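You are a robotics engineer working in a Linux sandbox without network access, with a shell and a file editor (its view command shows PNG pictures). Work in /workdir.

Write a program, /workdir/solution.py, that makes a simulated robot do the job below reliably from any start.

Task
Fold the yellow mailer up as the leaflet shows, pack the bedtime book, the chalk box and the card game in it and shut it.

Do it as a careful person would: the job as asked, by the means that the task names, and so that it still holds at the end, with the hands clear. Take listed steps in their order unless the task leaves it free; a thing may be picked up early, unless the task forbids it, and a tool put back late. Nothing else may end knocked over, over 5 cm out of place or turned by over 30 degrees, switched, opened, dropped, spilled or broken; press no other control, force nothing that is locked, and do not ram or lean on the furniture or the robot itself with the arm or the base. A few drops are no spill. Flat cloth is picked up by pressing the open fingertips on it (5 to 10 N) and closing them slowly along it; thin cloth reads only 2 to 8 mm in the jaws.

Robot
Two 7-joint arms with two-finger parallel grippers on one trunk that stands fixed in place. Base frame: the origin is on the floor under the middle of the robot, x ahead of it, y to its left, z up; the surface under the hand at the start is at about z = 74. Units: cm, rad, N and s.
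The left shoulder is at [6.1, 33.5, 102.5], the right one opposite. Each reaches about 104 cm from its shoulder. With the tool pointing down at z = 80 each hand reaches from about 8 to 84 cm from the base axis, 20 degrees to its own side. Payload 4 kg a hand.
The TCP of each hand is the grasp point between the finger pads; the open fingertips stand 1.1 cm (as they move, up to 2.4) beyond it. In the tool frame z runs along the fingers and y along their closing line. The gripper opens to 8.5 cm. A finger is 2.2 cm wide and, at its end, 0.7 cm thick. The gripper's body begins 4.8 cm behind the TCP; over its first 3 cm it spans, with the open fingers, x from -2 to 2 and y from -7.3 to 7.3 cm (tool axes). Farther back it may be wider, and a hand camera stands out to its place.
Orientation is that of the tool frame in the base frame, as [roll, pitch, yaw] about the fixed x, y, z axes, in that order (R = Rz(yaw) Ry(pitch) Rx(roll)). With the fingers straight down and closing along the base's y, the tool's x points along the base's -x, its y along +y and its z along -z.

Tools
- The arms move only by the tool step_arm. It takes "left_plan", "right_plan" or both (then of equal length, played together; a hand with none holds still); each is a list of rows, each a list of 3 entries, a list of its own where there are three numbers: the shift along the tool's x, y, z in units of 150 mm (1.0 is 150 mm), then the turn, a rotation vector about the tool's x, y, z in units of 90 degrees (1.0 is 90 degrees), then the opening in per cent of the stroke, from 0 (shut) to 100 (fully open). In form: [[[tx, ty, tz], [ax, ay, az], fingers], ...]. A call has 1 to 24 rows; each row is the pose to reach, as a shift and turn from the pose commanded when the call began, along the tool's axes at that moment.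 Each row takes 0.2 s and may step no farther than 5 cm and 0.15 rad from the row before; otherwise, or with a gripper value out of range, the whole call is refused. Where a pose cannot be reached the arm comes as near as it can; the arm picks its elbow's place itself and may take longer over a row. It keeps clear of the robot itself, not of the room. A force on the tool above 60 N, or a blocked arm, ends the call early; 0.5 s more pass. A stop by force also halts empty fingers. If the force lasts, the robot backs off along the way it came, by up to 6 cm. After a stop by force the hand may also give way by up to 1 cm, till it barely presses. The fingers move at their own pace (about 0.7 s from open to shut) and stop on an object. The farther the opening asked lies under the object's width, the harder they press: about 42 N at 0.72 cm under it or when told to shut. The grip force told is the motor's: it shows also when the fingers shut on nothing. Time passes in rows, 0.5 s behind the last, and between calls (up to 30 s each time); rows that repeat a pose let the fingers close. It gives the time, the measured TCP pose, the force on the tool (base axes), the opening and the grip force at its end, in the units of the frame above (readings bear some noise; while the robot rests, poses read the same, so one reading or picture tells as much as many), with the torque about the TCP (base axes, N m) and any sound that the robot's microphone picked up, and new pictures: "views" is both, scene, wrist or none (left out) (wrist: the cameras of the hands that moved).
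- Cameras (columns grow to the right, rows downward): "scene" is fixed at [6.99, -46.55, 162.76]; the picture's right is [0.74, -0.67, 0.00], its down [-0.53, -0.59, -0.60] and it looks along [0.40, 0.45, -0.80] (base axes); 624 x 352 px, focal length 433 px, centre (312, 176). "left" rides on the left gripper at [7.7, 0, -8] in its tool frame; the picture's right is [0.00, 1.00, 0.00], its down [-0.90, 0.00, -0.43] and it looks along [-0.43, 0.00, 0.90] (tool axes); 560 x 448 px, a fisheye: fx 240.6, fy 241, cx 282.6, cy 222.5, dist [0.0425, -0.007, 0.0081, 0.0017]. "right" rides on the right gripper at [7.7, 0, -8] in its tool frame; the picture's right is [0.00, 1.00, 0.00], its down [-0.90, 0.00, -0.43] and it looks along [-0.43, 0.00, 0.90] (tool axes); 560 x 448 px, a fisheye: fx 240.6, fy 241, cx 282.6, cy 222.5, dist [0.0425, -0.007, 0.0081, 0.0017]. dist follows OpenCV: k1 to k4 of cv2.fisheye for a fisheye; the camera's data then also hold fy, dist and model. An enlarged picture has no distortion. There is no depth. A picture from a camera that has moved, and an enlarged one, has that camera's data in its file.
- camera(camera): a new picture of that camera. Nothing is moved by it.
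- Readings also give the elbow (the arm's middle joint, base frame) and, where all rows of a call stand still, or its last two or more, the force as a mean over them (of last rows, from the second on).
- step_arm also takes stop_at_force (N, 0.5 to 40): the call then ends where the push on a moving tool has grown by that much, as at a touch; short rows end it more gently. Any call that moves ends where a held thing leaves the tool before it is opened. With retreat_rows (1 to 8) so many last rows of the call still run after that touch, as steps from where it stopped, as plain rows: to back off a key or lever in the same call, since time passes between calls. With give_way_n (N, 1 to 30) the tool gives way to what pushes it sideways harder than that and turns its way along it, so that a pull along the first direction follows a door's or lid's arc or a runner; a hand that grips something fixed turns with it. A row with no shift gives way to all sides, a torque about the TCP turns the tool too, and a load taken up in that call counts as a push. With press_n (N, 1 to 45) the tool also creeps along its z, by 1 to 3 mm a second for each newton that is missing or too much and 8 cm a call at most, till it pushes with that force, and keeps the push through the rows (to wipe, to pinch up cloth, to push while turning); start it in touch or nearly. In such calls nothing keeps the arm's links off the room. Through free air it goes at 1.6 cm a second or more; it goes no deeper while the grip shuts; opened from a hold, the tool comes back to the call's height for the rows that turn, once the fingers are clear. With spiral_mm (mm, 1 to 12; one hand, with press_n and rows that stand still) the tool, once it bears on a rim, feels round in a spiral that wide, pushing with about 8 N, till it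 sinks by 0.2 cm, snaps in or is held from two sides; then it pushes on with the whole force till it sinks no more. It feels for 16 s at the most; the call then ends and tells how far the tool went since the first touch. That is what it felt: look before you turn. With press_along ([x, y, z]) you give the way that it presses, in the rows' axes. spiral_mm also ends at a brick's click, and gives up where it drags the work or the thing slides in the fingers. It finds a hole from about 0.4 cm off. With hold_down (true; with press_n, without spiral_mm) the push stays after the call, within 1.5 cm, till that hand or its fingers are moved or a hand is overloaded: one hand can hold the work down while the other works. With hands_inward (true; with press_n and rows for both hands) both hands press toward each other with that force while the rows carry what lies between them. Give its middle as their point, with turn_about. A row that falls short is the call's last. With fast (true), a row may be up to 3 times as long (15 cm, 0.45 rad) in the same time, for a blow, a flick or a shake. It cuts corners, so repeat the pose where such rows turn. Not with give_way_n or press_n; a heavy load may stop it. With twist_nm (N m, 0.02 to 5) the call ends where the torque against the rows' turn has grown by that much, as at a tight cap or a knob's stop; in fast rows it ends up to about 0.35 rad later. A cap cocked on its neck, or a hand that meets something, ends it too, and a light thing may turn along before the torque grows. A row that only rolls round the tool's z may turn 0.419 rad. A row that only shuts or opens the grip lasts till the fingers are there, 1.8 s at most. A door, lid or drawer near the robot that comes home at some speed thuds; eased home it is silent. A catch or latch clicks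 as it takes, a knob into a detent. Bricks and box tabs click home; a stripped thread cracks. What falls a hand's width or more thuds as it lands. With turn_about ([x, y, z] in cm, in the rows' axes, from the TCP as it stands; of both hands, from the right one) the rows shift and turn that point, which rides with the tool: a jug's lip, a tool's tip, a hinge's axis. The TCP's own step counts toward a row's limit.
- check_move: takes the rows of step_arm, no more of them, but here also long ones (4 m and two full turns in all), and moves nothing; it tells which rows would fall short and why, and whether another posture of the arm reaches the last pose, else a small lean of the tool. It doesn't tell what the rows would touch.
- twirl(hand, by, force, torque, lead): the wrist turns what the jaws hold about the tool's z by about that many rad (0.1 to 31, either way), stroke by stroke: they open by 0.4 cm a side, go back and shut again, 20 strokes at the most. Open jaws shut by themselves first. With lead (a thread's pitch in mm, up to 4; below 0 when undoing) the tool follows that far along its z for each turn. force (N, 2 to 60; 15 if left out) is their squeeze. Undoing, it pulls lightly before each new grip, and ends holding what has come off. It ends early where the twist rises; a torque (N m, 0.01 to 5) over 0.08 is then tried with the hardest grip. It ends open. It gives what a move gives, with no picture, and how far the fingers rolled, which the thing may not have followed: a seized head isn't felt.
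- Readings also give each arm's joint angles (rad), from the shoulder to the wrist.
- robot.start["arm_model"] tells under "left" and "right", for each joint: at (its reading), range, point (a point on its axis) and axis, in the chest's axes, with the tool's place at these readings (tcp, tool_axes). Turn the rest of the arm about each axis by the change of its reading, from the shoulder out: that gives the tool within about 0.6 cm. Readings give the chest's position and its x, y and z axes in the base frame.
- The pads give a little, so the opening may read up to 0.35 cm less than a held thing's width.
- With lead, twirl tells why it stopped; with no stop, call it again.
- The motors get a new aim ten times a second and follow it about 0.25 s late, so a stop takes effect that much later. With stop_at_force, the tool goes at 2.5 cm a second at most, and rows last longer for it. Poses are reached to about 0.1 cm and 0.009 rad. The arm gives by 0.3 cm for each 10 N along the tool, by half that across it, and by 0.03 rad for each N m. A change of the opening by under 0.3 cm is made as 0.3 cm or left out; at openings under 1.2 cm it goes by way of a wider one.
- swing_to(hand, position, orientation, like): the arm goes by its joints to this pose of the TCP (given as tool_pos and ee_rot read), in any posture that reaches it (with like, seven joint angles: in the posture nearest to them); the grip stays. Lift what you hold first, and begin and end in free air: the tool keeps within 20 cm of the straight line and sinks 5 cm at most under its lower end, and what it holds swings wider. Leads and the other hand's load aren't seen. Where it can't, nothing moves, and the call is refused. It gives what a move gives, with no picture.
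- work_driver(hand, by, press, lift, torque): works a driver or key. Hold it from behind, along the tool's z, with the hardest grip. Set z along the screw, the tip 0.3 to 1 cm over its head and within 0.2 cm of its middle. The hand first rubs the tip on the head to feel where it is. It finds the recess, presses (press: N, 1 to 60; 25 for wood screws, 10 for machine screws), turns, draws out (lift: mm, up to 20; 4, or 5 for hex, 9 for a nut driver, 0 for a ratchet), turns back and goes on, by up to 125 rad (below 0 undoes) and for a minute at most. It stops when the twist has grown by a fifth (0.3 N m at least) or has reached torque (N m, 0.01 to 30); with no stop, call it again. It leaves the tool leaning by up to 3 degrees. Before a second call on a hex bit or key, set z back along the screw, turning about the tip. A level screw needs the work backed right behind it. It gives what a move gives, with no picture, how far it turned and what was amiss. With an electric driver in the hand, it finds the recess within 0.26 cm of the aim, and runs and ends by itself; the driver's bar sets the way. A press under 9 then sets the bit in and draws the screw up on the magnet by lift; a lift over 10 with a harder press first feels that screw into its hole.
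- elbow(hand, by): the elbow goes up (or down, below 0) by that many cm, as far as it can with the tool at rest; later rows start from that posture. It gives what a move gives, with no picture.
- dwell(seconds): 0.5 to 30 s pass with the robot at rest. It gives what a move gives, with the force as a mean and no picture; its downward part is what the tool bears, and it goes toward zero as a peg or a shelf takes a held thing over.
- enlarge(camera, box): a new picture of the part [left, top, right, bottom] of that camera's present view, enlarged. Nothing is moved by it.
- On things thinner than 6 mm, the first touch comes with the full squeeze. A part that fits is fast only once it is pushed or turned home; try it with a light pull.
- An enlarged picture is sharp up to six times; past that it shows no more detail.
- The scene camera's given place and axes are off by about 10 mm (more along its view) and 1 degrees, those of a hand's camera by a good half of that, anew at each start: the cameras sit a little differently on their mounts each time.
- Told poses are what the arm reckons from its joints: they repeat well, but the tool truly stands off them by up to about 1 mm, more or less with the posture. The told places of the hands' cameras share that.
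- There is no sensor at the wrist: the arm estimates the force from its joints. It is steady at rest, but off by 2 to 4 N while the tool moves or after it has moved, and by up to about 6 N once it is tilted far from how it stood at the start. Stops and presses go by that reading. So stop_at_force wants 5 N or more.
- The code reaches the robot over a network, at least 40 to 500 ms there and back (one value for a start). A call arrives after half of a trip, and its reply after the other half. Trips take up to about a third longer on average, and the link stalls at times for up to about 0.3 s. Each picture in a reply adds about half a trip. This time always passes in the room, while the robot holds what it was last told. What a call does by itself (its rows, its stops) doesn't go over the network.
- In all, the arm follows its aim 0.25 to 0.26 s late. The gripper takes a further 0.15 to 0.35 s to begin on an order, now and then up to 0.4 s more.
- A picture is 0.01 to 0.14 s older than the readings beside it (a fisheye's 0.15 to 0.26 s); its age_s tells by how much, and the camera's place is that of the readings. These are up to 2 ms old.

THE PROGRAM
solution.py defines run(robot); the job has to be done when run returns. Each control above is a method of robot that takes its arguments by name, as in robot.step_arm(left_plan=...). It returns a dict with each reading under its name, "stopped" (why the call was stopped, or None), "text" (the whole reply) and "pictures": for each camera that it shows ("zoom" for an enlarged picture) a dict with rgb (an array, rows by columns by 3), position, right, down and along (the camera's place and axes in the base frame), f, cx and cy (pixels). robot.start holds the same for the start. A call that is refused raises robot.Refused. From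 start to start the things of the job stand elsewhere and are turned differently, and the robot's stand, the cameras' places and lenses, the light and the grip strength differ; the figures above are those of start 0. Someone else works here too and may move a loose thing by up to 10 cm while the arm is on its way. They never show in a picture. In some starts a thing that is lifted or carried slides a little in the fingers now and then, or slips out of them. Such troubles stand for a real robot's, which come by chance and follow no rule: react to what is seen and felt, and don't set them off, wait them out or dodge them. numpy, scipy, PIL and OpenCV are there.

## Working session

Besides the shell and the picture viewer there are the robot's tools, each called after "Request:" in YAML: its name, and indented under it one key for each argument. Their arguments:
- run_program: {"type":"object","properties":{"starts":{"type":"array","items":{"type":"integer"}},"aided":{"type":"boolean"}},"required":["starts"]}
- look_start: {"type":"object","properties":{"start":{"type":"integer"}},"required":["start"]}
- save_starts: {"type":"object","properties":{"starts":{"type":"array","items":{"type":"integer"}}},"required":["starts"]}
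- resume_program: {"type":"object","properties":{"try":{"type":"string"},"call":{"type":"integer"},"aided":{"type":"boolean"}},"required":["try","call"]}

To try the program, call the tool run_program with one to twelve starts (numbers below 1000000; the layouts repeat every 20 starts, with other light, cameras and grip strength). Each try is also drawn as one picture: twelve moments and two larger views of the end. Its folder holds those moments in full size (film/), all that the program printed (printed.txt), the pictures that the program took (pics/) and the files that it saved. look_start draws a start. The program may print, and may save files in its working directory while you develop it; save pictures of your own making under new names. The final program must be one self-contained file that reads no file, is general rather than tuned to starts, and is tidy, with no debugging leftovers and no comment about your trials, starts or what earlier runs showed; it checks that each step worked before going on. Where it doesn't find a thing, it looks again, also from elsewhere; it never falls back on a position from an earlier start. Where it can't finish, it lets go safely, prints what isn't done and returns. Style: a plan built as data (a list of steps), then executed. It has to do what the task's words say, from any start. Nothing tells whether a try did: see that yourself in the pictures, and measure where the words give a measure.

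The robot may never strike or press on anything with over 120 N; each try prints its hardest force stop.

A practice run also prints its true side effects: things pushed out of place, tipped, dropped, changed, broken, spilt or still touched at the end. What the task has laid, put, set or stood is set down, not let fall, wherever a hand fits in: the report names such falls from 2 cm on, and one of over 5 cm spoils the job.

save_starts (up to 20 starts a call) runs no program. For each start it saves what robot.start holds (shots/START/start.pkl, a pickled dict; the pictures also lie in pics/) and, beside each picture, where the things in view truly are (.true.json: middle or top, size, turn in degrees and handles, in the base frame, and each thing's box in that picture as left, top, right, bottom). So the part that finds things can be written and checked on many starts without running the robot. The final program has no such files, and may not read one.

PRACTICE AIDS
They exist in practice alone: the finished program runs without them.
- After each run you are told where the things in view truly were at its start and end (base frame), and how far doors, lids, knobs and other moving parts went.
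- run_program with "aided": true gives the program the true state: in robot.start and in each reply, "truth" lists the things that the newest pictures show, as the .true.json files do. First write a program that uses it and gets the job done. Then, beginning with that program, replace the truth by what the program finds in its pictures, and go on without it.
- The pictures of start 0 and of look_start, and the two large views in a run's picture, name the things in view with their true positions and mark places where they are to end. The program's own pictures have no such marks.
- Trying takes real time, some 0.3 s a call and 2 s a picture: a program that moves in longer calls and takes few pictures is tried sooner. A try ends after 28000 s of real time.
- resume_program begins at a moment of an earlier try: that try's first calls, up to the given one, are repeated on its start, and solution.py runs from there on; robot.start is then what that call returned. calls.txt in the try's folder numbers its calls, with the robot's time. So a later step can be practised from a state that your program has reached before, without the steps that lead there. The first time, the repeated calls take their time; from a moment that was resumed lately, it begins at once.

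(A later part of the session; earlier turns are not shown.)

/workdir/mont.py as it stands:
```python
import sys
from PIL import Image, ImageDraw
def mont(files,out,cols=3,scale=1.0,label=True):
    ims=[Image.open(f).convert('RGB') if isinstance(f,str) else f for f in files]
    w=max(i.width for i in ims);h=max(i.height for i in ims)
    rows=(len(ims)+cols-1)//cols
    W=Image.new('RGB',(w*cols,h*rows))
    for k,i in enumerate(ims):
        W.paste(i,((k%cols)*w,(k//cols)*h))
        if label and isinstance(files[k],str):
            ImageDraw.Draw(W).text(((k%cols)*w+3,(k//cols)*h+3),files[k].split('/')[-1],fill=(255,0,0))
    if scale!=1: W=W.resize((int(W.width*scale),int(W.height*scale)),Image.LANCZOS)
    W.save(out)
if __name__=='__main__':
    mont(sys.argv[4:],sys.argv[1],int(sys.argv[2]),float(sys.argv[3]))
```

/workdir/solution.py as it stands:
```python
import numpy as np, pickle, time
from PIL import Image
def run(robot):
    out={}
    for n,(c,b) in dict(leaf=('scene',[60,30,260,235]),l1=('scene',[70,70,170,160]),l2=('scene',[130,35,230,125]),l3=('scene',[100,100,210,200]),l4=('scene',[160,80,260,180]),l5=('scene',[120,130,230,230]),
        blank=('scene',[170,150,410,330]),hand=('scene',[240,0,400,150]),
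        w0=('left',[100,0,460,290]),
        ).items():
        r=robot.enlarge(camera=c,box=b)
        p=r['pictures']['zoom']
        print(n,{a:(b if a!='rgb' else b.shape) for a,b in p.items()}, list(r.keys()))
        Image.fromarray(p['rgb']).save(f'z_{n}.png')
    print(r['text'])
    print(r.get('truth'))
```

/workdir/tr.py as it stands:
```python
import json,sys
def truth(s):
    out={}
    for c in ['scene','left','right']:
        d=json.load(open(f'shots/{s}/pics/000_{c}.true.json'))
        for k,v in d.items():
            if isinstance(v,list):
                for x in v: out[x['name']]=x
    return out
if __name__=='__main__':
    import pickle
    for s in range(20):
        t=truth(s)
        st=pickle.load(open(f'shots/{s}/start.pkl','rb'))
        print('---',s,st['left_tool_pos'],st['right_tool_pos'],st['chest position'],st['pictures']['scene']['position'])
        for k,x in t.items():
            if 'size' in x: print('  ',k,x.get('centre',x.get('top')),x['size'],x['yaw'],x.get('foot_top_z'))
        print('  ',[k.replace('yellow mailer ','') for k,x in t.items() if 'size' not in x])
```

View /workdir/pics/m.png

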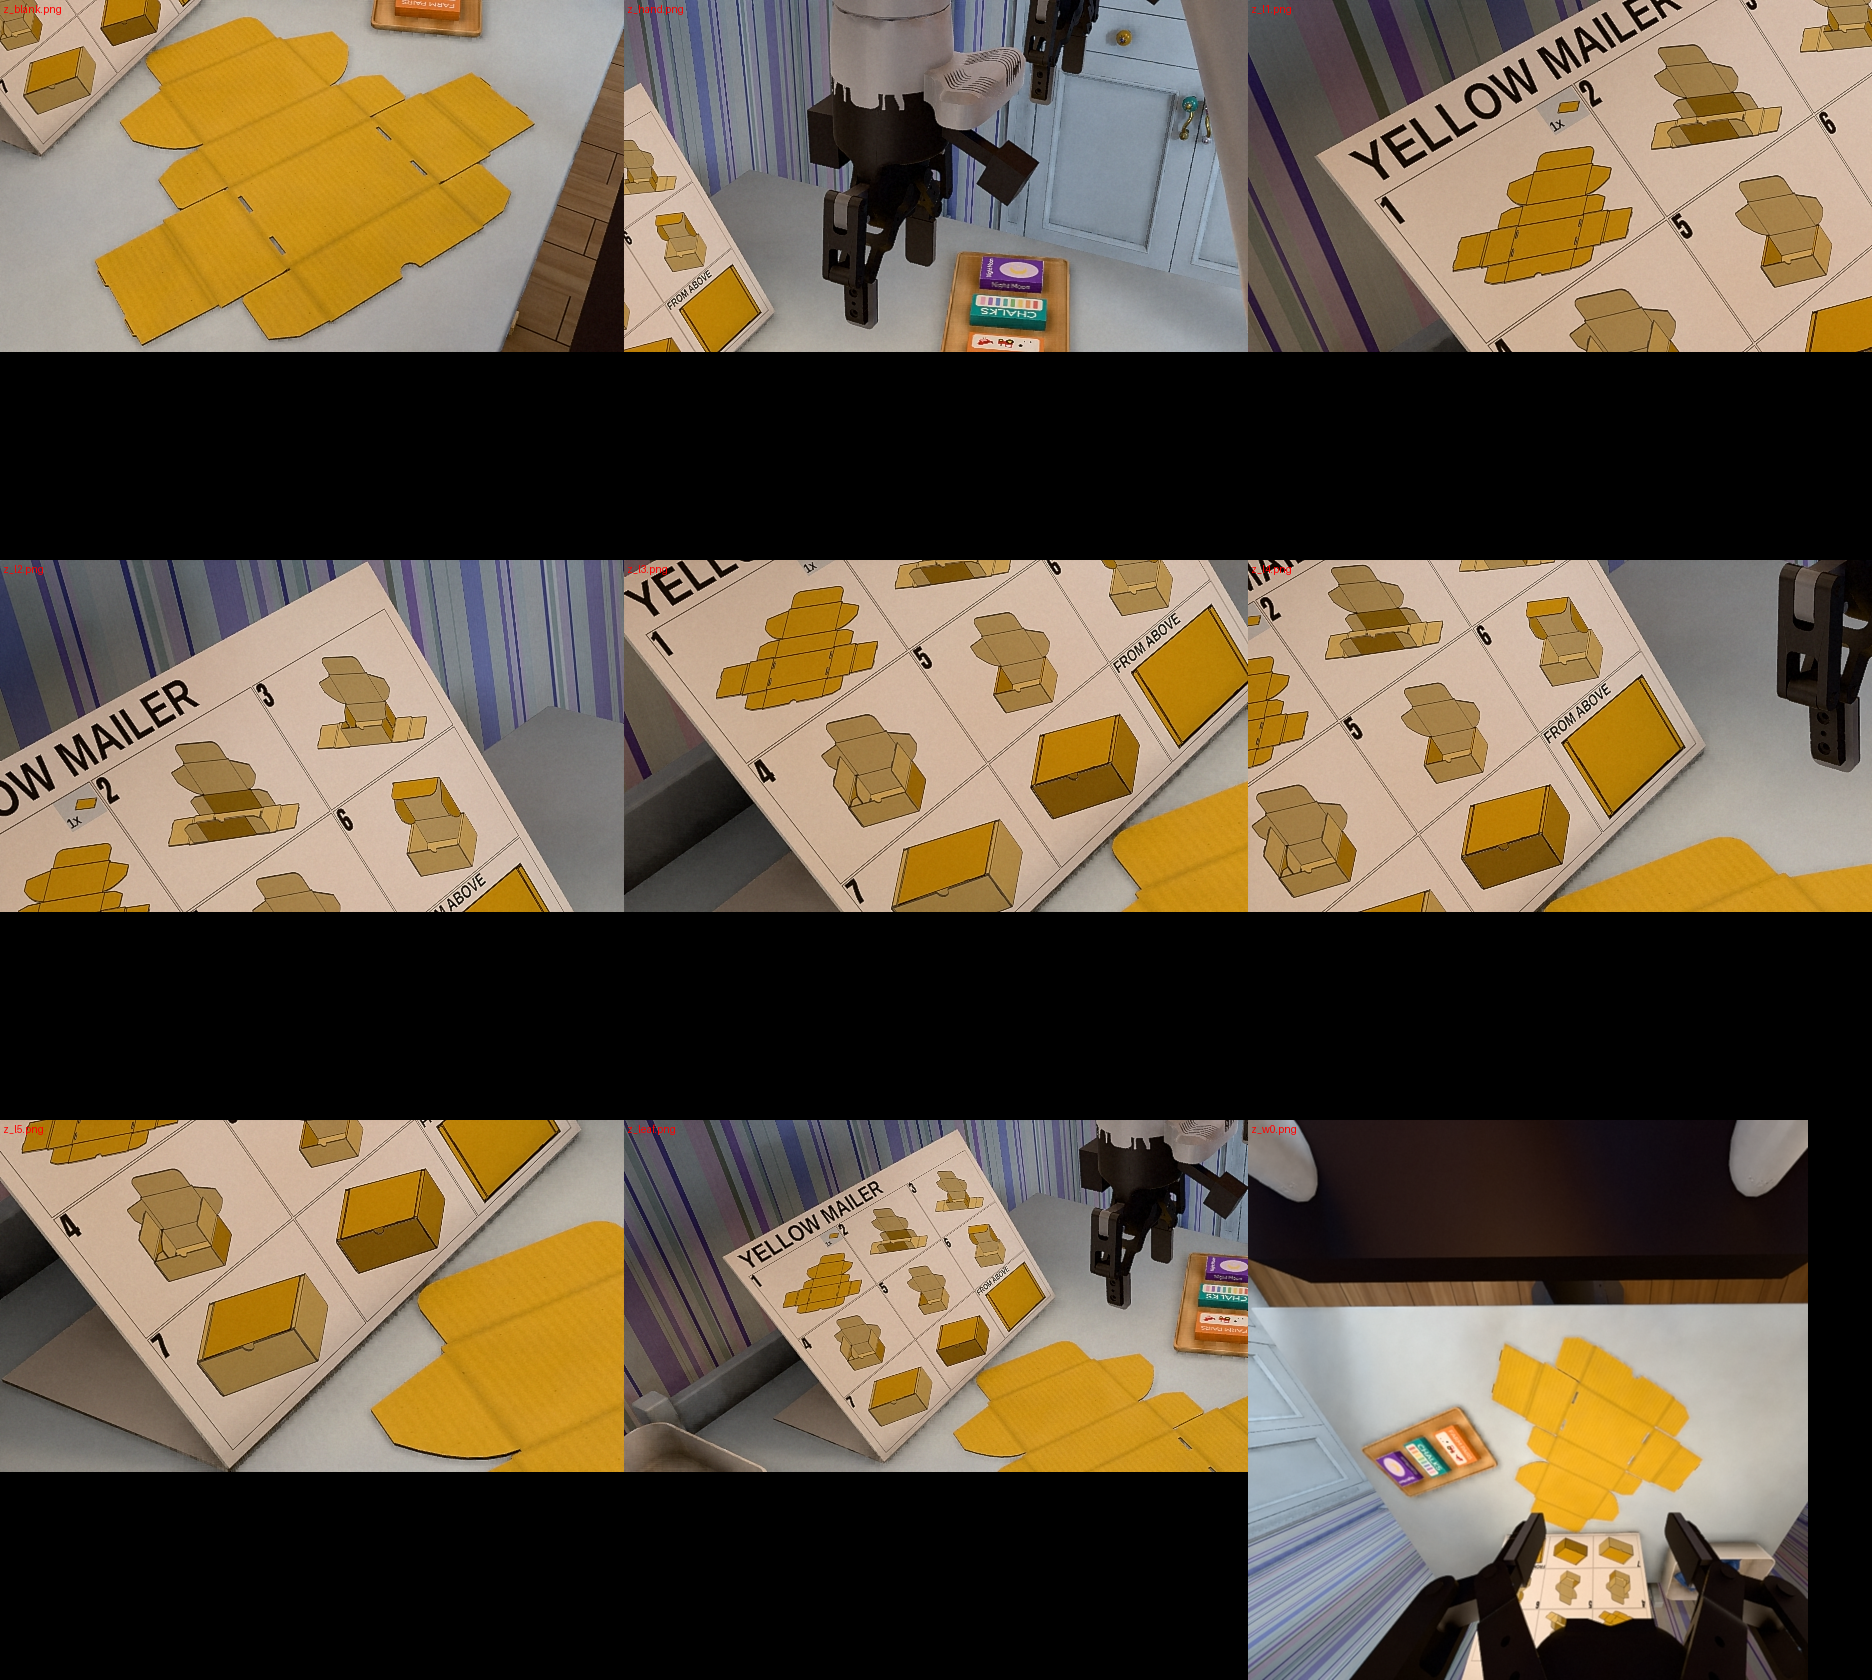

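```bash
cd /workdir; cat > geo.py <<'E'
from tr import truth
import numpy as np, collections
acc=collections.defaultdict(lambda:collections.defaultdict(list))
for s in range(20):
    t=truth(s); m=t['yellow mailer']; a=np.radians(m['yaw']+90)
    R=np.array([[np.cos(a),-np.sin(a),0],[np.sin(a),np.cos(a),0],[0,0,1]]); c=np.array(m['centre']);c[2]=74
    for k,x in t.items():
        if 'pivot' in x:
            acc[k]['c'].append(R.T@(x['centre']-c)); acc[k]['p'].append(R.T@(x['pivot']-c)); acc[k]['a'].append(R.T@x['axis'])
            if 'handles' in x: acc[k]['h'].append(R.T@(x['handles'][0]-c))
            acc[k]['so'].append(x['shut_open']); acc[k]['now'].append([abs(x['now'])])
np.set_printoptions(precision=2,suppress=True)
for k,v in sorted(acc.items()): print(k[14:],len(v['c']),{a:np.mean(b,0).round(2).tolist() for a,b in v.items()})
E
python3 geo.py; python3 -c "import mujoco;print(mujoco.__version__)"
```

```text
back wall 20 {'c': [9.82, 0.02, 0.1], 'p': [6.14, 0.02, 0.1], 'a': [0.0, -1.0, 0.0], 'so': [90.0, 0.0], 'now': [0.0]}
front wall 18 {'c': [-9.78, -0.02, 0.1], 'p': [-6.15, -0.02, 0.1], 'a': [-0.0, 1.0, 0.0], 'so': [90.0, 0.0], 'now': [0.0]}
left back ear 19 {'c': [9.64, 12.29, 0.1], 'p': [9.85, 9.51, 0.1], 'a': [1.0, 0.0, 0.0], 'h': [9.24, 14.46, 0.1], 'so': [90.0, 0.0], 'now': [0.0]}
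left front ear 15 {'c': [-9.72, 12.24, 0.1], 'p': [-9.9, 9.47, 0.1], 'a': [1.0, 0.0, 0.0], 'h': [-9.32, 14.41, 0.1], 'so': [90.0, 0.0], 'now': [0.0]}
left inner wall 10 {'c': [-0.05, 21.42, 0.1], 'p': [-0.04, 17.81, 0.1], 'a': [1.0, 0.0, 0.0], 'h': [-0.04, 24.27, 0.1], 'so': [90.0, 0.0], 'now': [0.0]}
left lid wing 8 {'c': [19.44, 11.46, 0.1], 'p': [19.27, 8.73, 0.1], 'a': [1.0, 0.0, 0.0], 'h': [20.64, 14.32, 0.1], 'so': [90.0, 0.0], 'now': [0.0]}
left outer wall 17 {'c': [-0.04, 13.5, 0.1], 'p': [-0.02, 9.84, 0.1], 'a': [1.0, 0.0, 0.0], 'so': [90.0, 0.0], 'now': [0.0]}
left wall top 14 {'c': [-0.04, 17.5, 0.1], 'p': [-0.03, 17.13, 0.1], 'a': [1.0, 0.0, 0.0], 'so': [90.0, 0.0], 'now': [0.0]}
lid 12 {'c': [19.43, 0.03, 0.1], 'p': [13.45, 0.03, 0.1], 'a': [0.0, -1.0, 0.0], 'so': [90.0, 0.0], 'now': [0.0]}
right back ear 13 {'c': [9.68, -12.24, 0.1], 'p': [9.86, -9.46, 0.1], 'a': [-1.0, -0.0, 0.0], 'h': [9.28, -14.42, 0.1], 'so': [90.0, 0.0], 'now': [0.0]}
right front ear 13 {'c': [-9.64, -12.29, 0.1], 'p': [-9.87, -9.53, 0.1], 'a': [-1.0, -0.0, 0.0], 'h': [-9.24, -14.47, 0.1], 'so': [90.0, 0.0], 'now': [0.0]}
right inner wall 7 {'c': [0.06, -21.39, 0.1], 'p': [0.03, -17.83, 0.1], 'a': [-1.0, -0.0, 0.0], 'h': [0.07, -24.25, 0.1], 'so': [90.0, 0.0], 'now': [0.0]}
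right lid wing 8 {'c': [19.45, -11.42, 0.1], 'p': [19.28, -8.64, 0.1], 'a': [-1.0, -0.0, 0.0], 'h': [20.66, -14.26, 0.1], 'so': [90.0, 0.0], 'now': [0.0]}
right outer wall 17 {'c': [0.05, -13.51, 0.1], 'p': [0.03, -9.83, 0.1], 'a': [-1.0, -0.0, 0.0], 'so': [90.0, 0.0], 'now': [0.0]}
right wall top 11 {'c': [0.04, -17.48, 0.1], 'p': [0.04, -17.12, 0.1], 'a': [-1.0, -0.0, 0.0], 'so': [90.0, 0.0], 'now': [0.0]}
tuck flap 2 {'c': [28.75, 0.06, 0.1], 'p': [25.39, 0.04, 0.1], 'a': [0.0, -1.0, 0.0], 'h': [31.19, 0.09, 0.1], 'so': [90.0, 0.0], 'now': [0.0]}
3.10.0
```

```bash
cd /workdir; cat > lib0.py <<'E'
import numpy as np, pickle, time, cv2
from PIL import Image
from scipy.spatial.transform import Rotation as Rot
np.set_printoptions(precision=2,suppress=True,linewidth=200)
A=lambda *x: np.array(x,float)
def unit(v):
    v=np.asarray(v,float); return v/np.linalg.norm(v)
def rot(axis,deg): return Rot.from_rotvec(unit(axis)*np.radians(deg)).as_matrix()
def frame(z,x):
    z=unit(z); x=np.asarray(x,float); x=unit(x-z*(x@z)); return np.column_stack([x,np.cross(z,x),z])
class Bot:
    def __init__(s,robot):
        s.r=robot; s.last=robot.start; s.cmd={}; s.n=0
        for h in('left','right'):
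            s.sync(h); s.cmd[h][2]=min(100,max(0,s.last[h+'_finger_gap']/8.5*100))
    def meas(s,h):
        return np.array(s.last[h+'_tool_pos'],float),Rot.from_euler('xyz',s.last[h+'_ee_rot']).as_matrix()
    def sync(s,h):
        p,R=s.meas(h); s.cmd[h]=[p,R,s.cmd[h][2] if h in s.cmd else 100]
    def rows(s,h,wps,step=4.0,turn=0.13):
        p,R,g=s.cmd[h]; out=[]
        for w in wps:
            q,Q,gg=w[:3]
            q=p if q is None else np.asarray(q,float); Q=R if Q is None else Q; gg=g if gg is None else gg
            rv=Rot.from_matrix(R.T@Q).as_rotvec()
            st=w[3] if len(w)>3 else step
            n=int(max(1,np.ceil(np.linalg.norm(q-p)/st-1e-6),np.ceil(np.linalg.norm(rv)/turn)))
            for i in range(1,n+1):
                out.append((p+(q-p)*i/n,R@Rot.from_rotvec(rv*i/n).as_matrix(),gg))
            p,R,g=q,Q,gg
        return out
    def go(s,left=None,right=None,step=4.0,views=None,**kw):
        rs={h:s.rows(h,w,step) for h,w in(('left',left),('right',right)) if w}
        n=max(len(v) for v in rs.values())
        for v in rs.values(): v+= [v[-1]]*(n-len(v))
        for i in range(0,n,24):
            args=dict(kw)
            for h,v in rs.items():
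                p,R,g=s.cmd[h]
                args[h+'_plan']=[[(R.T@(q-p)/15).tolist(),(Rot.from_matrix(R.T@Q).as_rotvec()/(np.pi/2)).tolist(),float(gg)] for q,Q,gg in v[i:i+24]]
                s.cmd[h]=list(v[i:i+24][-1])
            if views and i+24>=n: args['views']=views
            s.last=s.r.step_arm(**args); s.n+=1
            extra=[l for l in s.last['text'].split('\n') if not l.startswith(('left_','right_','chest','clock'))]
            if extra: print('  #',s.n,extra)
            if s.last['stopped']:
                print('  STOP',s.n,s.last['stopped'])
                for h in rs: s.sync(h)
                return False
        return True
    def tell(s,tag=''):
        print('[%d] %s t=%.1f'%(s.n,tag,s.last['clock']),end=' ')
        for h in('left','right'):
            p,R=s.meas(h)
            print(h[0].upper(),p,'err',p-s.cmd[h][0],'%.1f'%np.degrees(Rot.from_matrix(R.T@s.cmd[h][1]).magnitude()),'F',s.last[h+'_force'],'gap',s.last[h+'_finger_gap'],end=' ')
        print()
    def truth(s,cam='scene',show=True):
        r=s.r.camera(camera=cam) if cam else s.last
        if cam: s.n+=1
        t={x['name'].replace('yellow mailer ',''):x for x in r.get('truth',[])}
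        if show:
            m=t.get('yellow mailer')
            print('    T',(m['centre'],m['yaw'],m['tilt']) if m else None,{''.join(w[0] for w in k.split()):x['now'] for k,x in t.items() if 'now' in x})
        return t
    def zoom(s,P,size,name,cam='scene'):
        c=s.r.camera(camera=cam)['pictures'][cam] if (cam!='scene' or not hasattr(s,'sc')) else s.sc
        if cam!='scene' or not hasattr(s,'sc'): s.n+=1
        if cam=='scene': s.sc=c
        d=np.asarray(P)-c['position']; z=d@c['along']
        x=c['cx']+c['f']*(d@c['right'])/z; y=c['cy']+c['f']*(d@c['down'])/z; r=size/2*c['f']/z
        H,W=c['rgb'].shape[:2]
        p=s.r.enlarge(camera=cam,box=[int(max(0,x-r)),int(max(0,y-r)),int(min(W,x+r)),int(min(H,y+r))]); s.n+=1
        Image.fromarray(p['pictures']['zoom']['rgb']).save('z_%s.png'%name)
        return p
class Box:
    def __init__(s,c,yaw):
        s.c=A(c[0],c[1],74.0); s.R=rot([0,0,1],yaw+90)
    def p(s,*x): return s.c+s.R@np.asarray(x if len(x)==3 else x[0],float)
    def tip(s,p,z,x,g=0,step=None,off=(0,0,2.4)):
        R=s.R@frame(z,x); w=(s.p(p)-R@A(*off),R,g)
        return w+((step,) if step else ())
E
cat > e.py <<'E'
def run(robot):
    b=Bot(robot); t=b.truth(None); m=t['yellow mailer']; B=Box(m['centre'],m['yaw'])
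    D=(0,0,-1)
    b.go(left=[B.tip((10,0,26),(-0.43,0,-0.9),(-1,0,0),100)],views='wrist'); b.tell(); print(b.last['text'])
    pics=[b.last['pictures']['left']]
    for P in [(-7,15),(-7,-15),(8,15),(8,-15),(24,8),(24,-8)]:
        b.go(left=[B.tip((P[0]+2,P[1],14),(-0.43,0,-0.9),(-1,0,0),100)],views='wrist'); b.tell()
        pics.append(b.last['pictures']['left'])
    pickle.dump(pics,open('pics.pkl','wb'))
    b.go(left=[B.tip((0,0,3),D,(-1,0,0),0)]); b.tell()
    b.go(left=[B.tip((0,0,-1),D,(-1,0,0),0,0.2)],stop_at_force=6); b.tell('base'); print(b.last['text']); b.truth(None)
    b.go(left=[B.tip((0,0,3),D,(-1,0,0),0),B.tip((-16,0,2),D,(-1,0,0),0)]); b.tell()
    b.go(left=[B.tip((-16,0,-1),D,(-1,0,0),0,0.2)],stop_at_force=6); b.tell('table'); b.truth(None)
    b.zoom(B.p(-16,0,4),14,'a')
    b.go(left=[B.tip((-16,0,10),D,(-1,0,0),0)]); b.tell()
    b.zoom(B.p(-16,0,22),34,'b')
    b.go(left=[B.tip((-16,0,10),D,(0,1,0),0)]); b.tell()
    b.zoom(B.p(-16,0,22),34,'c')
    b.zoom(B.p(-16,0,15),14,'d')
E
cat lib0.py e.py > solution.py
```

```text
(no output)
```

Request:
run_program:
  starts: [9]
  aided: true

```text
start 9: the program ran to its end; ended at 30 s after 18 calls; force stops 0; side effects: none; picture: runs/003_start9/film.png
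truly, at the start (base frame, cm): yellow mailer middle [47.4, 17.8, 74.1], turned -91.0 degrees; bedtime book middle [53.2, -14.7, 75.3], turned -48.0 degrees; yellow mailer inside top [47.8, 17.8, 74.3], turned -91.0 degrees; chalk box middle [59.1, -21.3, 75.3], turned -138.0 degrees; card game middle [65.0, -27.8, 75.3], turned -138.0 degrees; yellow mailer left outer wall middle [47.5, 31.3, 74.1], turned to 0.0 degrees (shut 90.0, open 0.0); yellow mailer back wall middle [57.2, 17.7, 74.1], turned to -0.0 degrees (shut 90.0, open 0.0); yellow mailer left back ear middle [57.2, 30.0, 74.1], turned to 0.0 degrees (shut 90.0, open 0.0); yellow mailer left wall top middle [47.6, 35.3, 74.1], turned to 0.0 degrees (shut 90.0, open 0.0); yellow mailer front wall middle [37.6, 17.9, 74.1], turned to 0.0 degrees (shut 90.0, open 0.0); yellow mailer left front ear middle [37.8, 30.2, 74.1], turned to -0.0 degrees (shut 90.0, open 0.0); yellow mailer left inner wall middle [47.6, 39.2, 74.1], turned to 0.0 degrees (shut 90.0, open 0.0); yellow mailer lid middle [66.8, 17.6, 74.1], turned to -0.0 degrees (shut 90.0, open 0.0); yellow mailer left lid wing middle [66.9, 29.1, 74.1], turned to 0.0 degrees (shut 90.0, open 0.0); yellow mailer right inner wall middle [47.2, -3.6, 74.1], turned to 0.0 degrees (shut 90.0, open 0.0); yellow mailer right outer wall middle [47.3, 4.3, 74.1], turned to 0.0 degrees (shut 90.0, open 0.0)
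truly, at the end (base frame, cm): yellow mailer middle [47.4, 17.8, 74.2], turned -91.0 degrees; bedtime book middle [53.2, -14.7, 75.3], turned -48.0 degrees; yellow mailer inside top [47.8, 17.8, 74.3], turned -91.0 degrees; chalk box middle [59.1, -21.3, 75.3], turned -138.0 degrees; card game middle [65.0, -27.8, 75.3], turned -138.0 degrees; yellow mailer front wall middle [37.6, 17.9, 74.2], turned to -0.0 degrees (shut 90.0, open 0.0); yellow mailer left front ear middle [37.8, 30.2, 74.2], turned to 0.0 degrees (shut 90.0, open 0.0); yellow mailer right front ear middle [37.6, 5.7, 74.2], turned to 0.0 degrees (shut 90.0, open 0.0); yellow mailer left outer wall middle [47.5, 31.3, 74.2], turned to -0.0 degrees (shut 90.0, open 0.0); yellow mailer right outer wall middle [47.3, 4.3, 74.2], turned to -0.0 degrees (shut 90.0, open 0.0); yellow mailer left wall top middle [47.6, 35.3, 74.2], turned to -0.0 degrees (shut 90.0, open 0.0); yellow mailer right wall top middle [47.2, 0.3, 74.2], turned to -0.0 degrees (shut 90.0, open 0.0); yellow mailer back wall middle [57.2, 17.7, 74.1], turned to 0.0 degrees (shut 90.0, open 0.0); yellow mailer left inner wall middle [47.6, 39.2, 74.2], turned to -0.0 degrees (shut 90.0, open 0.0); yellow mailer right inner wall middle [47.2, -3.6, 74.2], turned to -0.0 degrees (shut 90.0, open 0.0); yellow mailer left back ear middle [57.2, 30.0, 74.2], turned to 0.0 degrees (shut 90.0, open 0.0)
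truly, parts that move: yellow mailer left outer wall turns from 90 (shut) to 0 (open) degrees: 0 at the start, 0 to 0 on the way, -0 at the end; yellow mailer back wall turns from 90 (shut) to 0 (open) degrees: -0 at the start, -0 to -0 on the way, 0 at the end; yellow mailer left back ear turns from 90 (shut) to 0 (open) degrees: 0 at the start, 0 to 0 on the way, 0 at the end; yellow mailer left wall top turns from 90 (shut) to 0 (open) degrees: 0 at the start, 0 to 0 on the way, -0 at the end; yellow mailer front wall turns from 90 (shut) to 0 (open) degrees: 0 at the start, 0 to 0 on the way, -0 at the end; yellow mailer left front ear turns from 90 (shut) to 0 (open) degrees: -0 at the start, -0 to -0 on the way, 0 at the end; yellow mailer left inner wall turns from 90 (shut) to 0 (open) degrees: 0 at the start, 0 to 0 on the way, -0 at the end; yellow mailer lid turns from 90 (shut) to 0 (open) degrees: -0 at the start, -0 to -0 on the way, -0 at the end
ee_rot: [-3.135, 0.075, 3.131]
left_force: [0.9, 0.5, 1.5]
left_torque: [-0.14, 0.2, 0.09]
left_finger_gap: 0.0
left_grip_force: 17.6
left_joint angles: [0.504, 0.578, -0.031, 2.279, 0.22, 0.223, 2.407]
left_elbow: [26.31, 22.4, 137.78]
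right_tool_pos: [42.13, -18.43, 106.78]
right_ee_rot: [-3.14, 0.0, 3.141]
right_force: [-0.2, 0.2, -0.2]
right_torque: [-0.08, -0.11, 0.29]
right_finger_gap: 8.51
right_grip_force: 0.0
right_joint angles: [-0.349, 0.335, -1.005, 1.546, 0.286, 1.417, 2.466]
right_elbow: [18.3, -38.29, 142.4]
left joints allow a turn about the tool's z of: [1.745, -6.283]
chest position: [0.01, -0.0, 102.48]
chest axes: [[1.0, 0.0, 0.0], [0.0, 1.0, 0.0], [0.0, 0.0, 1.0]]
stopped in row 9 (left hand): the force on the tool changed by as much as was asked; the commanded pose now lies on the row's line, as far along as the tool got
    T ([47.4, 17.8, 74.2], -91.0, 0) {'fw': -0.0, 'rfe': 0.0, 'lfe': 0.0, 'row': -0.0, 'low': -0.0, 'rwt': -0.0, 'bw': 0.0, 'lwt': -0.0, 'riw': -0.0, 'rbe': 0.0, 'lbe': 0.0}
  # 10 ["left joints allow a turn about the tool's z of: [1.745, -6.283]"]
[10]  t=21.8 L [31.4  18.04 78.38] err [-0.   -0.04 -0.02] 0.2 F [-0.2, 0.3, 0.6] gap 0.0 R [ 42.13 -18.43 106.78] err [0. 0. 0.] 0.0 F [1.2, -0.6, 2.0] gap 8.51 
  # 11 ["left joints allow a turn about the tool's z of: [1.745, -6.283]", "stopped in row 12 (left hand): the force on the tool changed by as much as was asked; the commanded pose now lies on the row's line, as far along as the tool got"]
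  STOP 11 stopped in row 12 (left hand): the force on the tool changed by as much as was asked; the commanded pose now lies on the row's line, as far along as the tool got
[11] table t=24.8 L [31.41 18.11 76.39] err [0. 0. 0.] 0.0 F [-1.3, -0.3, 4.5] gap 0.0 R [ 42.13 -18.43 106.78] err [0. 0. 0.] 0.0 F [1.2, -0.6, 1.8] gap 8.51 
    T ([47.4, 17.8, 74.2], -91.0, 0) {'fw': -0.0, 'lfe': 0.0, 'rfe': 0.0, 'low': -0.0, 'row': -0.0, 'lwt': -0.0, 'rwt': -0.0, 'bw': 0.0, 'liw': -0.0, 'riw': -0.0, 'lbe': 0.0}
  # 14 ["left joints allow a turn about the tool's z of: [2.094, -6.283]"]
[14]  t=26.3 L [31.36 18.07 86.4 ] err [-0.04 -0.01  0.  ] 0.2 F [-0.1, 0.5, -0.9] gap 0.0 R [ 42.13 -18.43 106.78] err [0. 0. 0.] 0.1 F [0.7, -1.3, 1.1] gap 8.51 
  # 16 ["left joints allow a turn about the tool's z of: [0.524, -6.283]"]
[16]  t=29.7 L [31.42 18.01 86.4 ] err [ 0.02 -0.07  0.  ] 0.3 F [0.8, 0.5, -0.2] gap 0.0 R [ 42.12 -18.43 106.79] err [-0.01  0.    0.01] 0.0 F [0.6, -0.7, 0.7] gap 8.51
```

```bash
cd /workdir; grep -v "^left_\|^right_\|^chest" runs/003_start9/printed.txt | cut -c1-260 | head -40; python3 mont.py pics/m.png 4 0.8 runs/003_start9/pics/00[1-7]_left.png runs/003_start9/z_*.png
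```

```text
    T ([47.4, 17.8, 74.1], -91.0, 0) {'low': 0.0, 'bw': -0.0, 'lbe': 0.0, 'lwt': 0.0, 'fw': 0.0, 'lfe': -0.0, 'liw': 0.0, 'l': -0.0, 'llw': 0.0, 'riw': 0.0, 'row': 0.0}
  # 1 ['left hand out of reach, approached as far as the arm can: row 4 (row 4: joint 6 at its end (1 is at the shoulder); short by 1.6 cm and 0.07 rad)', "left joints allow a turn about the tool's z of: [0.349, -6.109]"]
[1]  t=1.8 L [ 57.11  18.43 102.59] err [-1.32  0.82  0.42] 3.9 F [-2.8, -0.1, -1.0] gap 8.51 R [ 42.13 -18.43 106.78] err [0. 0. 0.] 0.0 F [1.4, 0.6, -0.6] gap 8.51 
clock: 1.8
left hand out of reach, approached as far as the arm can: row 4 (row 4: joint 6 at its end (1 is at the shoulder); short by 1.6 cm and 0.07 rad)
left joints allow a turn about the tool's z of: [0.349, -6.109]
  # 2 ["left joints allow a turn about the tool's z of: [1.047, -6.283]"]
[2]  t=3.8 L [43.13 33.63 89.6 ] err [-0.57  0.76 -0.57] 3.9 F [-0.4, 0.2, -1.4] gap 8.51 R [ 42.13 -18.43 106.78] err [0. 0. 0.] 0.1 F [0.9, -0.4, 0.4] gap 8.51 
  # 3 ["left joints allow a turn about the tool's z of: [1.396, -6.283]"]
[3]  t=6.0 L [42.69  3.67 89.53] err [-0.48  0.8  -0.64] 3.7 F [-0.7, 0.2, -0.6] gap 8.51 R [ 42.12 -18.42 106.78] err [-0.01  0.01  0.  ] 0.0 F [0.7, -0.5, -0.2] gap 8.51 
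  # 4 ["left joints allow a turn about the tool's z of: [0.175, -6.283]"]
[4]  t=8.5 L [58.09 33.49 90.57] err [-0.6   0.88  0.4 ] 3.8 F [-1.7, 0.9, -2.5] gap 8.51 R [ 42.12 -18.43 106.79] err [-0.01  0.    0.01] 0.0 F [1.4, -0.9, -0.2] gap 8.51 
  # 5 ["left joints allow a turn about the tool's z of: [0.524, -5.76]"]
[5]  t=10.7 L [57.64  3.41 90.53] err [-0.53  0.8   0.36] 3.8 F [-2.1, 0.4, -0.5] gap 8.51 R [ 42.12 -18.42 106.78] err [-0.01  0.01  0.  ] 0.0 F [1.6, -0.4, -0.2] gap 8.51 
  # 6 ['left hand out of reach, approached as far as the arm can: row 3 (row 3: joint 6 at its end (1 is at the shoulder); short by 3.4 cm and 0.0 rad)', "left joints allow a turn about the tool's z of: [0.349, -5.76]"]
[6]  t=12.9 L [61.73  9.24 90.85] err [-12.84 -16.09   0.68] 4.0 F [-2.3, -0.5, 0.4] gap 8.51 R [ 42.13 -18.43 106.78] err [0. 0. 0.] 0.0 F [1.4, -0.6, -0.3] gap 8.51 
  # 7 ['left hand out of reach, approached as far as the arm can: row 1 (row 1: joint 6 at its end (1 is at the shoulder); short by 3.0 cm and 0.0 rad)', "left joints allow a turn about the tool's z of: [0.349, -5.76]"]
[7]  t=13.7 L [61.59  8.39 90.75] err [-12.7   -0.94   0.58] 4.2 F [-1.1, -0.1, -1.4] gap 8.51 R [ 42.13 -18.43 106.78] err [0. 0. 0.] 0.1 F [1.6, -0.6, -0.4] gap 8.51 
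  # 8 ["left joints allow a turn about the tool's z of: [1.745, -6.283]"]
[8]  t=16.9 L [35.48 16.62 78.06] err [-11.92  -1.18  -1.34] 4.4 F [0.0, 1.2, -1.1] gap 0.0 R [ 42.13 -18.42 106.78] err [0.   0.01 0.  ] 0.0 F [-0.1, 0.1, -0.2] gap 8.51 
  # 9 ["left joints allow a turn about the tool's z of: [1.745, -6.283]", "stopped in row 9 (left hand): the force on the tool changed by as much as was asked; the commanded pose now lies on the row's line, as far along as the tool got"]
  STOP 9 stopped in row 9 (left hand): the force on the tool changed by as much as was asked; the commanded pose now lies on the row's line, as far along as the tool got
[9] base t=19.2 L [35.63 16.62 76.76] err [0. 0. 0.] 0.0 F [0.9, 0.5, 1.5] gap 0.0 R [ 42.13 -18.43 106.78] err [0. 0. 0.] 0.0 F [-0.2, 0.2, -0.2] gap 8.51 
clock: 19.2
left joints allow a turn about the tool's z of: [1.745, -6.283]
stopped in row 9 (left hand): the force on the tool changed by as much as was asked; the commanded pose now lies on the row's line, as far along as the tool got
    T ([47.4, 17.8, 74.2], -91.0, 0) {'fw': -0.0, 'rfe': 0.0, 'lfe': 0.0, 'row': -0.0, 'low': -0.0, 'rwt': -0.0, 'bw': 0.0, 'lwt': -0.0, 'riw': -0.0, 'rbe': 0.0, 'lbe': 0.0}
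  # 10 ["left joints allow a turn about the tool's z of: [1.745, -6.283]"]
[10]  t=21.8 L [31.4  18.04 78.38] err [-0.   -0.04 -0.02] 0.2 F [-0.2, 0.3, 0.6] gap 0.0 R [ 42.13 -18.43 106.78] err [0. 0. 0.] 0.0 F [1.2, -0.6, 2.0] gap 8.51 
  # 11 ["left joints allow a turn about the tool's z of: [1.745, -6.283]", "stopped in row 12 (left hand): the force on the tool changed by as much as was asked; the commanded pose now lies on the row's line, as far along as the tool got"]
  STOP 11 stopped in row 12 (left hand): the force on the tool changed by as much as was asked; the commanded pose now lies on the row's line, as far along as the tool got
[11] table t=24.8 L [31.41 18.11 76.39] err [0. 0. 0.] 0.0 F [-1.3, -0.3, 4.5] gap 0.0 R [ 42.13 -18.43 106.78] err [0. 0. 0.] 0.0 F [1.2, -0.6, 1.8] gap 8.51 
    T ([47.4, 17.8, 74.2], -91.0, 0) {'fw': -0.0, 'lfe': 0.0, 'rfe': 0.0, 'low': -0.0, 'row': -0.0, 'lwt': -0.0, 'rwt': -0.0, 'bw': 0.0, 'liw': -0.0, 'riw': -0.0, 'lbe': 0.0}
  # 14 ["left joints allow a turn about the tool's z of: [2.094, -6.283]"]
[14]  t=26.3 L [31.36 18.07 86.4 ] err [-0.04 -0.01  0.  ] 0.2 F [-0.1, 0.5, -0.9] gap 0.0 R [ 42.13 -18.43 106.78] err [0. 0. 0.] 0.1 F [0.7, -1.3, 1.1] gap 8.51 
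  # 16 ["left joints allow a turn about the tool's z of: [0.524, -6.283]"]
[16]  t=29.7 L [31.42 18.01 86.4 ] err [ 0.02 -0.07  0.  ] 0.3 F [0.8, 0.5, -0.2] gap 0.0 R [ 42.12 -18.43 106.79] err [-0.01  0.    0.01] 0.0 F [0.6, -0.7, 0.7] gap 8.51 
```

View /workdir/pics/m.png

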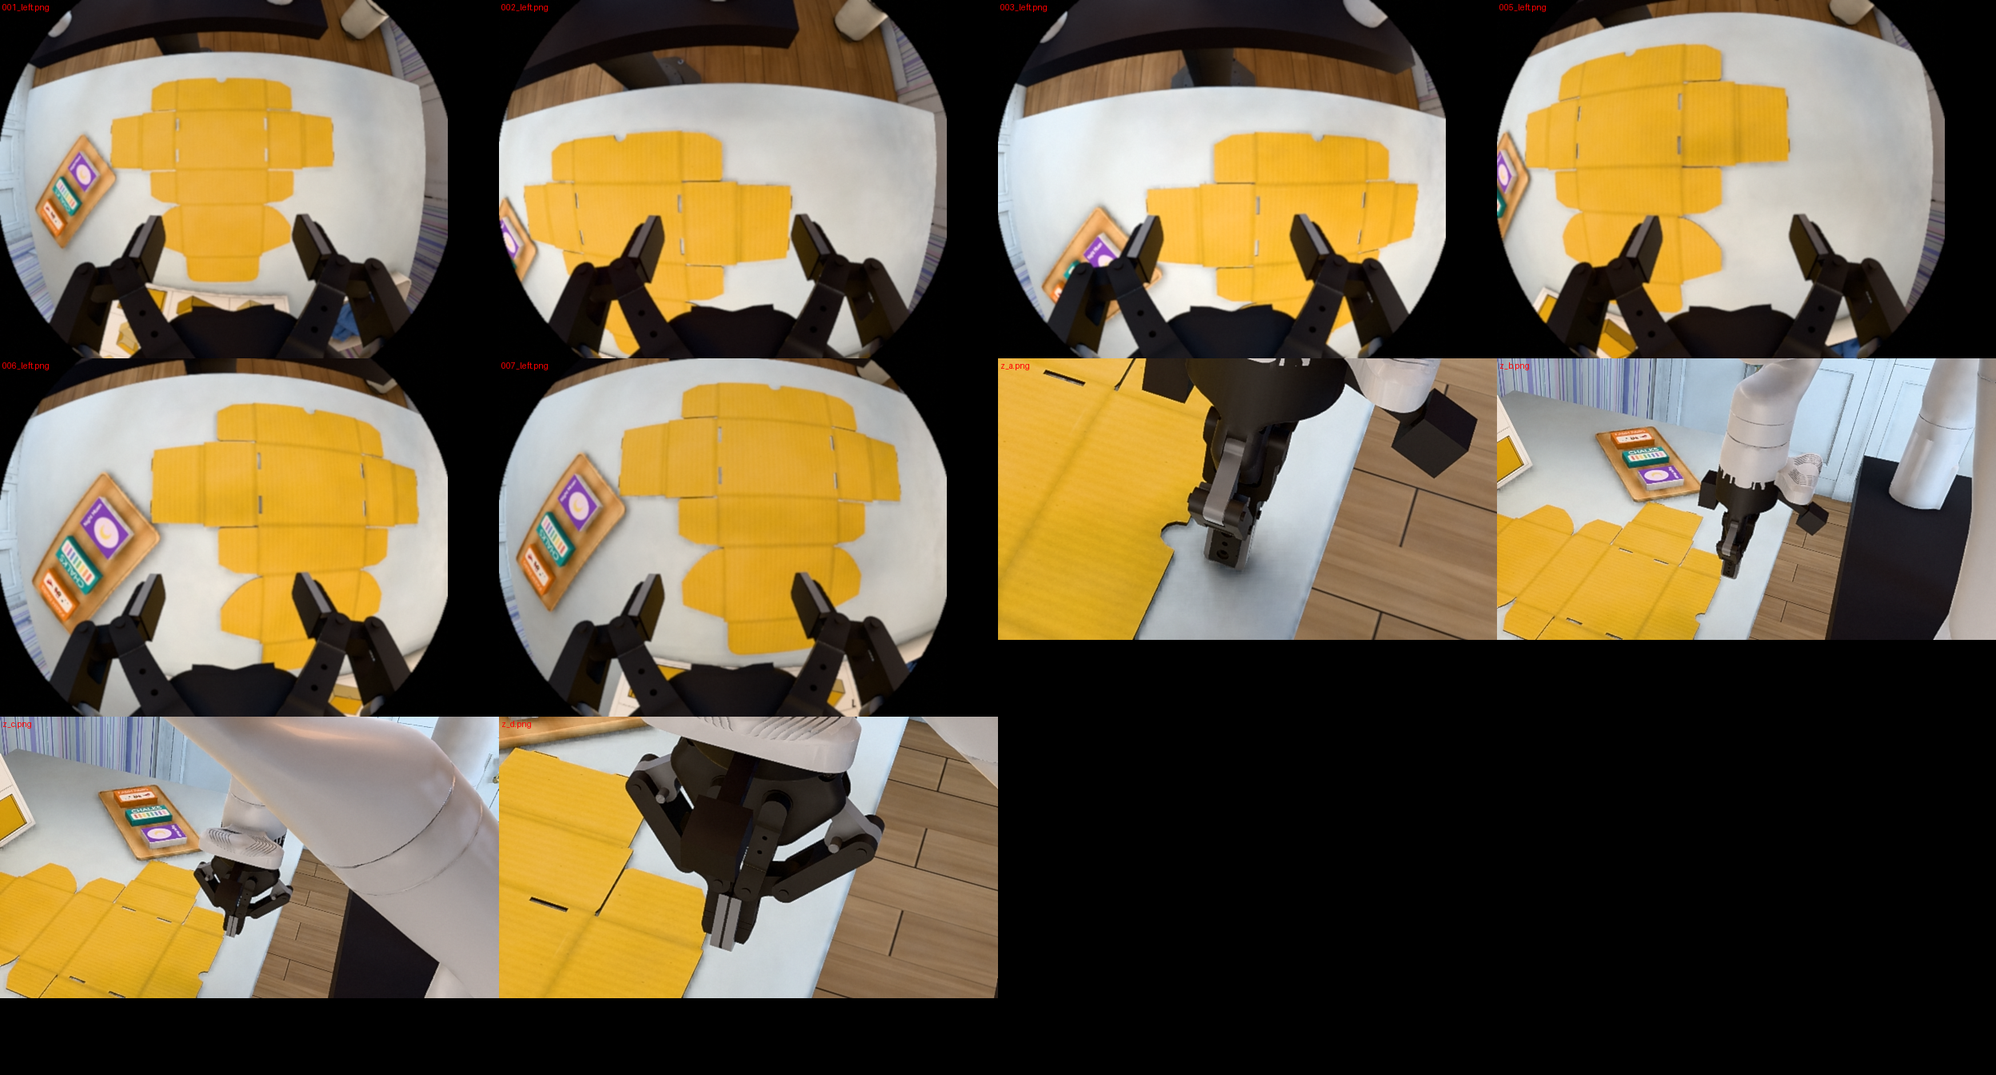

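```bash
cd /workdir; cat > cam.py <<'E'
import numpy as np, cv2
def project(c,P):
    d=np.asarray(P,float)-c['position']
    x,y,z=d@np.asarray(c['right']),d@np.asarray(c['down']),d@np.asarray(c['along'])
    if c.get('model')=='fisheye':
        r=np.hypot(x,y)+1e-9; th=np.arctan2(r,z); k=c['dist']; t2=th*th
        s=th*(1+t2*(k[0]+t2*(k[1]+t2*(k[2]+t2*k[3]))))/r
    else: s=1/z
    return np.stack([c['cx']+c['f']*x*s,c['cy']+c.get('fy',c['f'])*y*s],-1)
E
python3 - <<'E'
import pickle,numpy as np,cv2
from cam import project
pics=pickle.load(open('runs/003_start9/pics.pkl','rb'))
a=np.radians(-1);R=np.array([[np.cos(a),-np.sin(a),0],[np.sin(a),np.cos(a),0],[0,0,1]])
S=30
U,V=np.meshgrid(np.arange(34,-15,-1/S),np.arange(27,-27,-1/S),indexing='ij')
P=np.stack([U,V,0*U],-1)@R.T+[47.4,17.8,74.3]
c=pics[6]
uv=project(c,P).astype(np.float32)-0.5
im=cv2.remap(c['rgb'],uv[...,0],uv[...,1],cv2.INTER_CUBIC)
for u in range(-14,34,2):
    y=int((34-u)*S); 
    for v in range(-26,27,2): cv2.circle(im,(int((27-v)*S),y),1,(0,0,255),-1)
    cv2.putText(im,str(u),(0,y),0,0.5,(255,0,0))
for v in range(-26,27,2): cv2.putText(im,str(v),(int((27-v)*S),12),0,0.5,(255,0,0))
cv2.imwrite('pics/m.png',im[...,::-1])
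E
```

```text
(no output)
```

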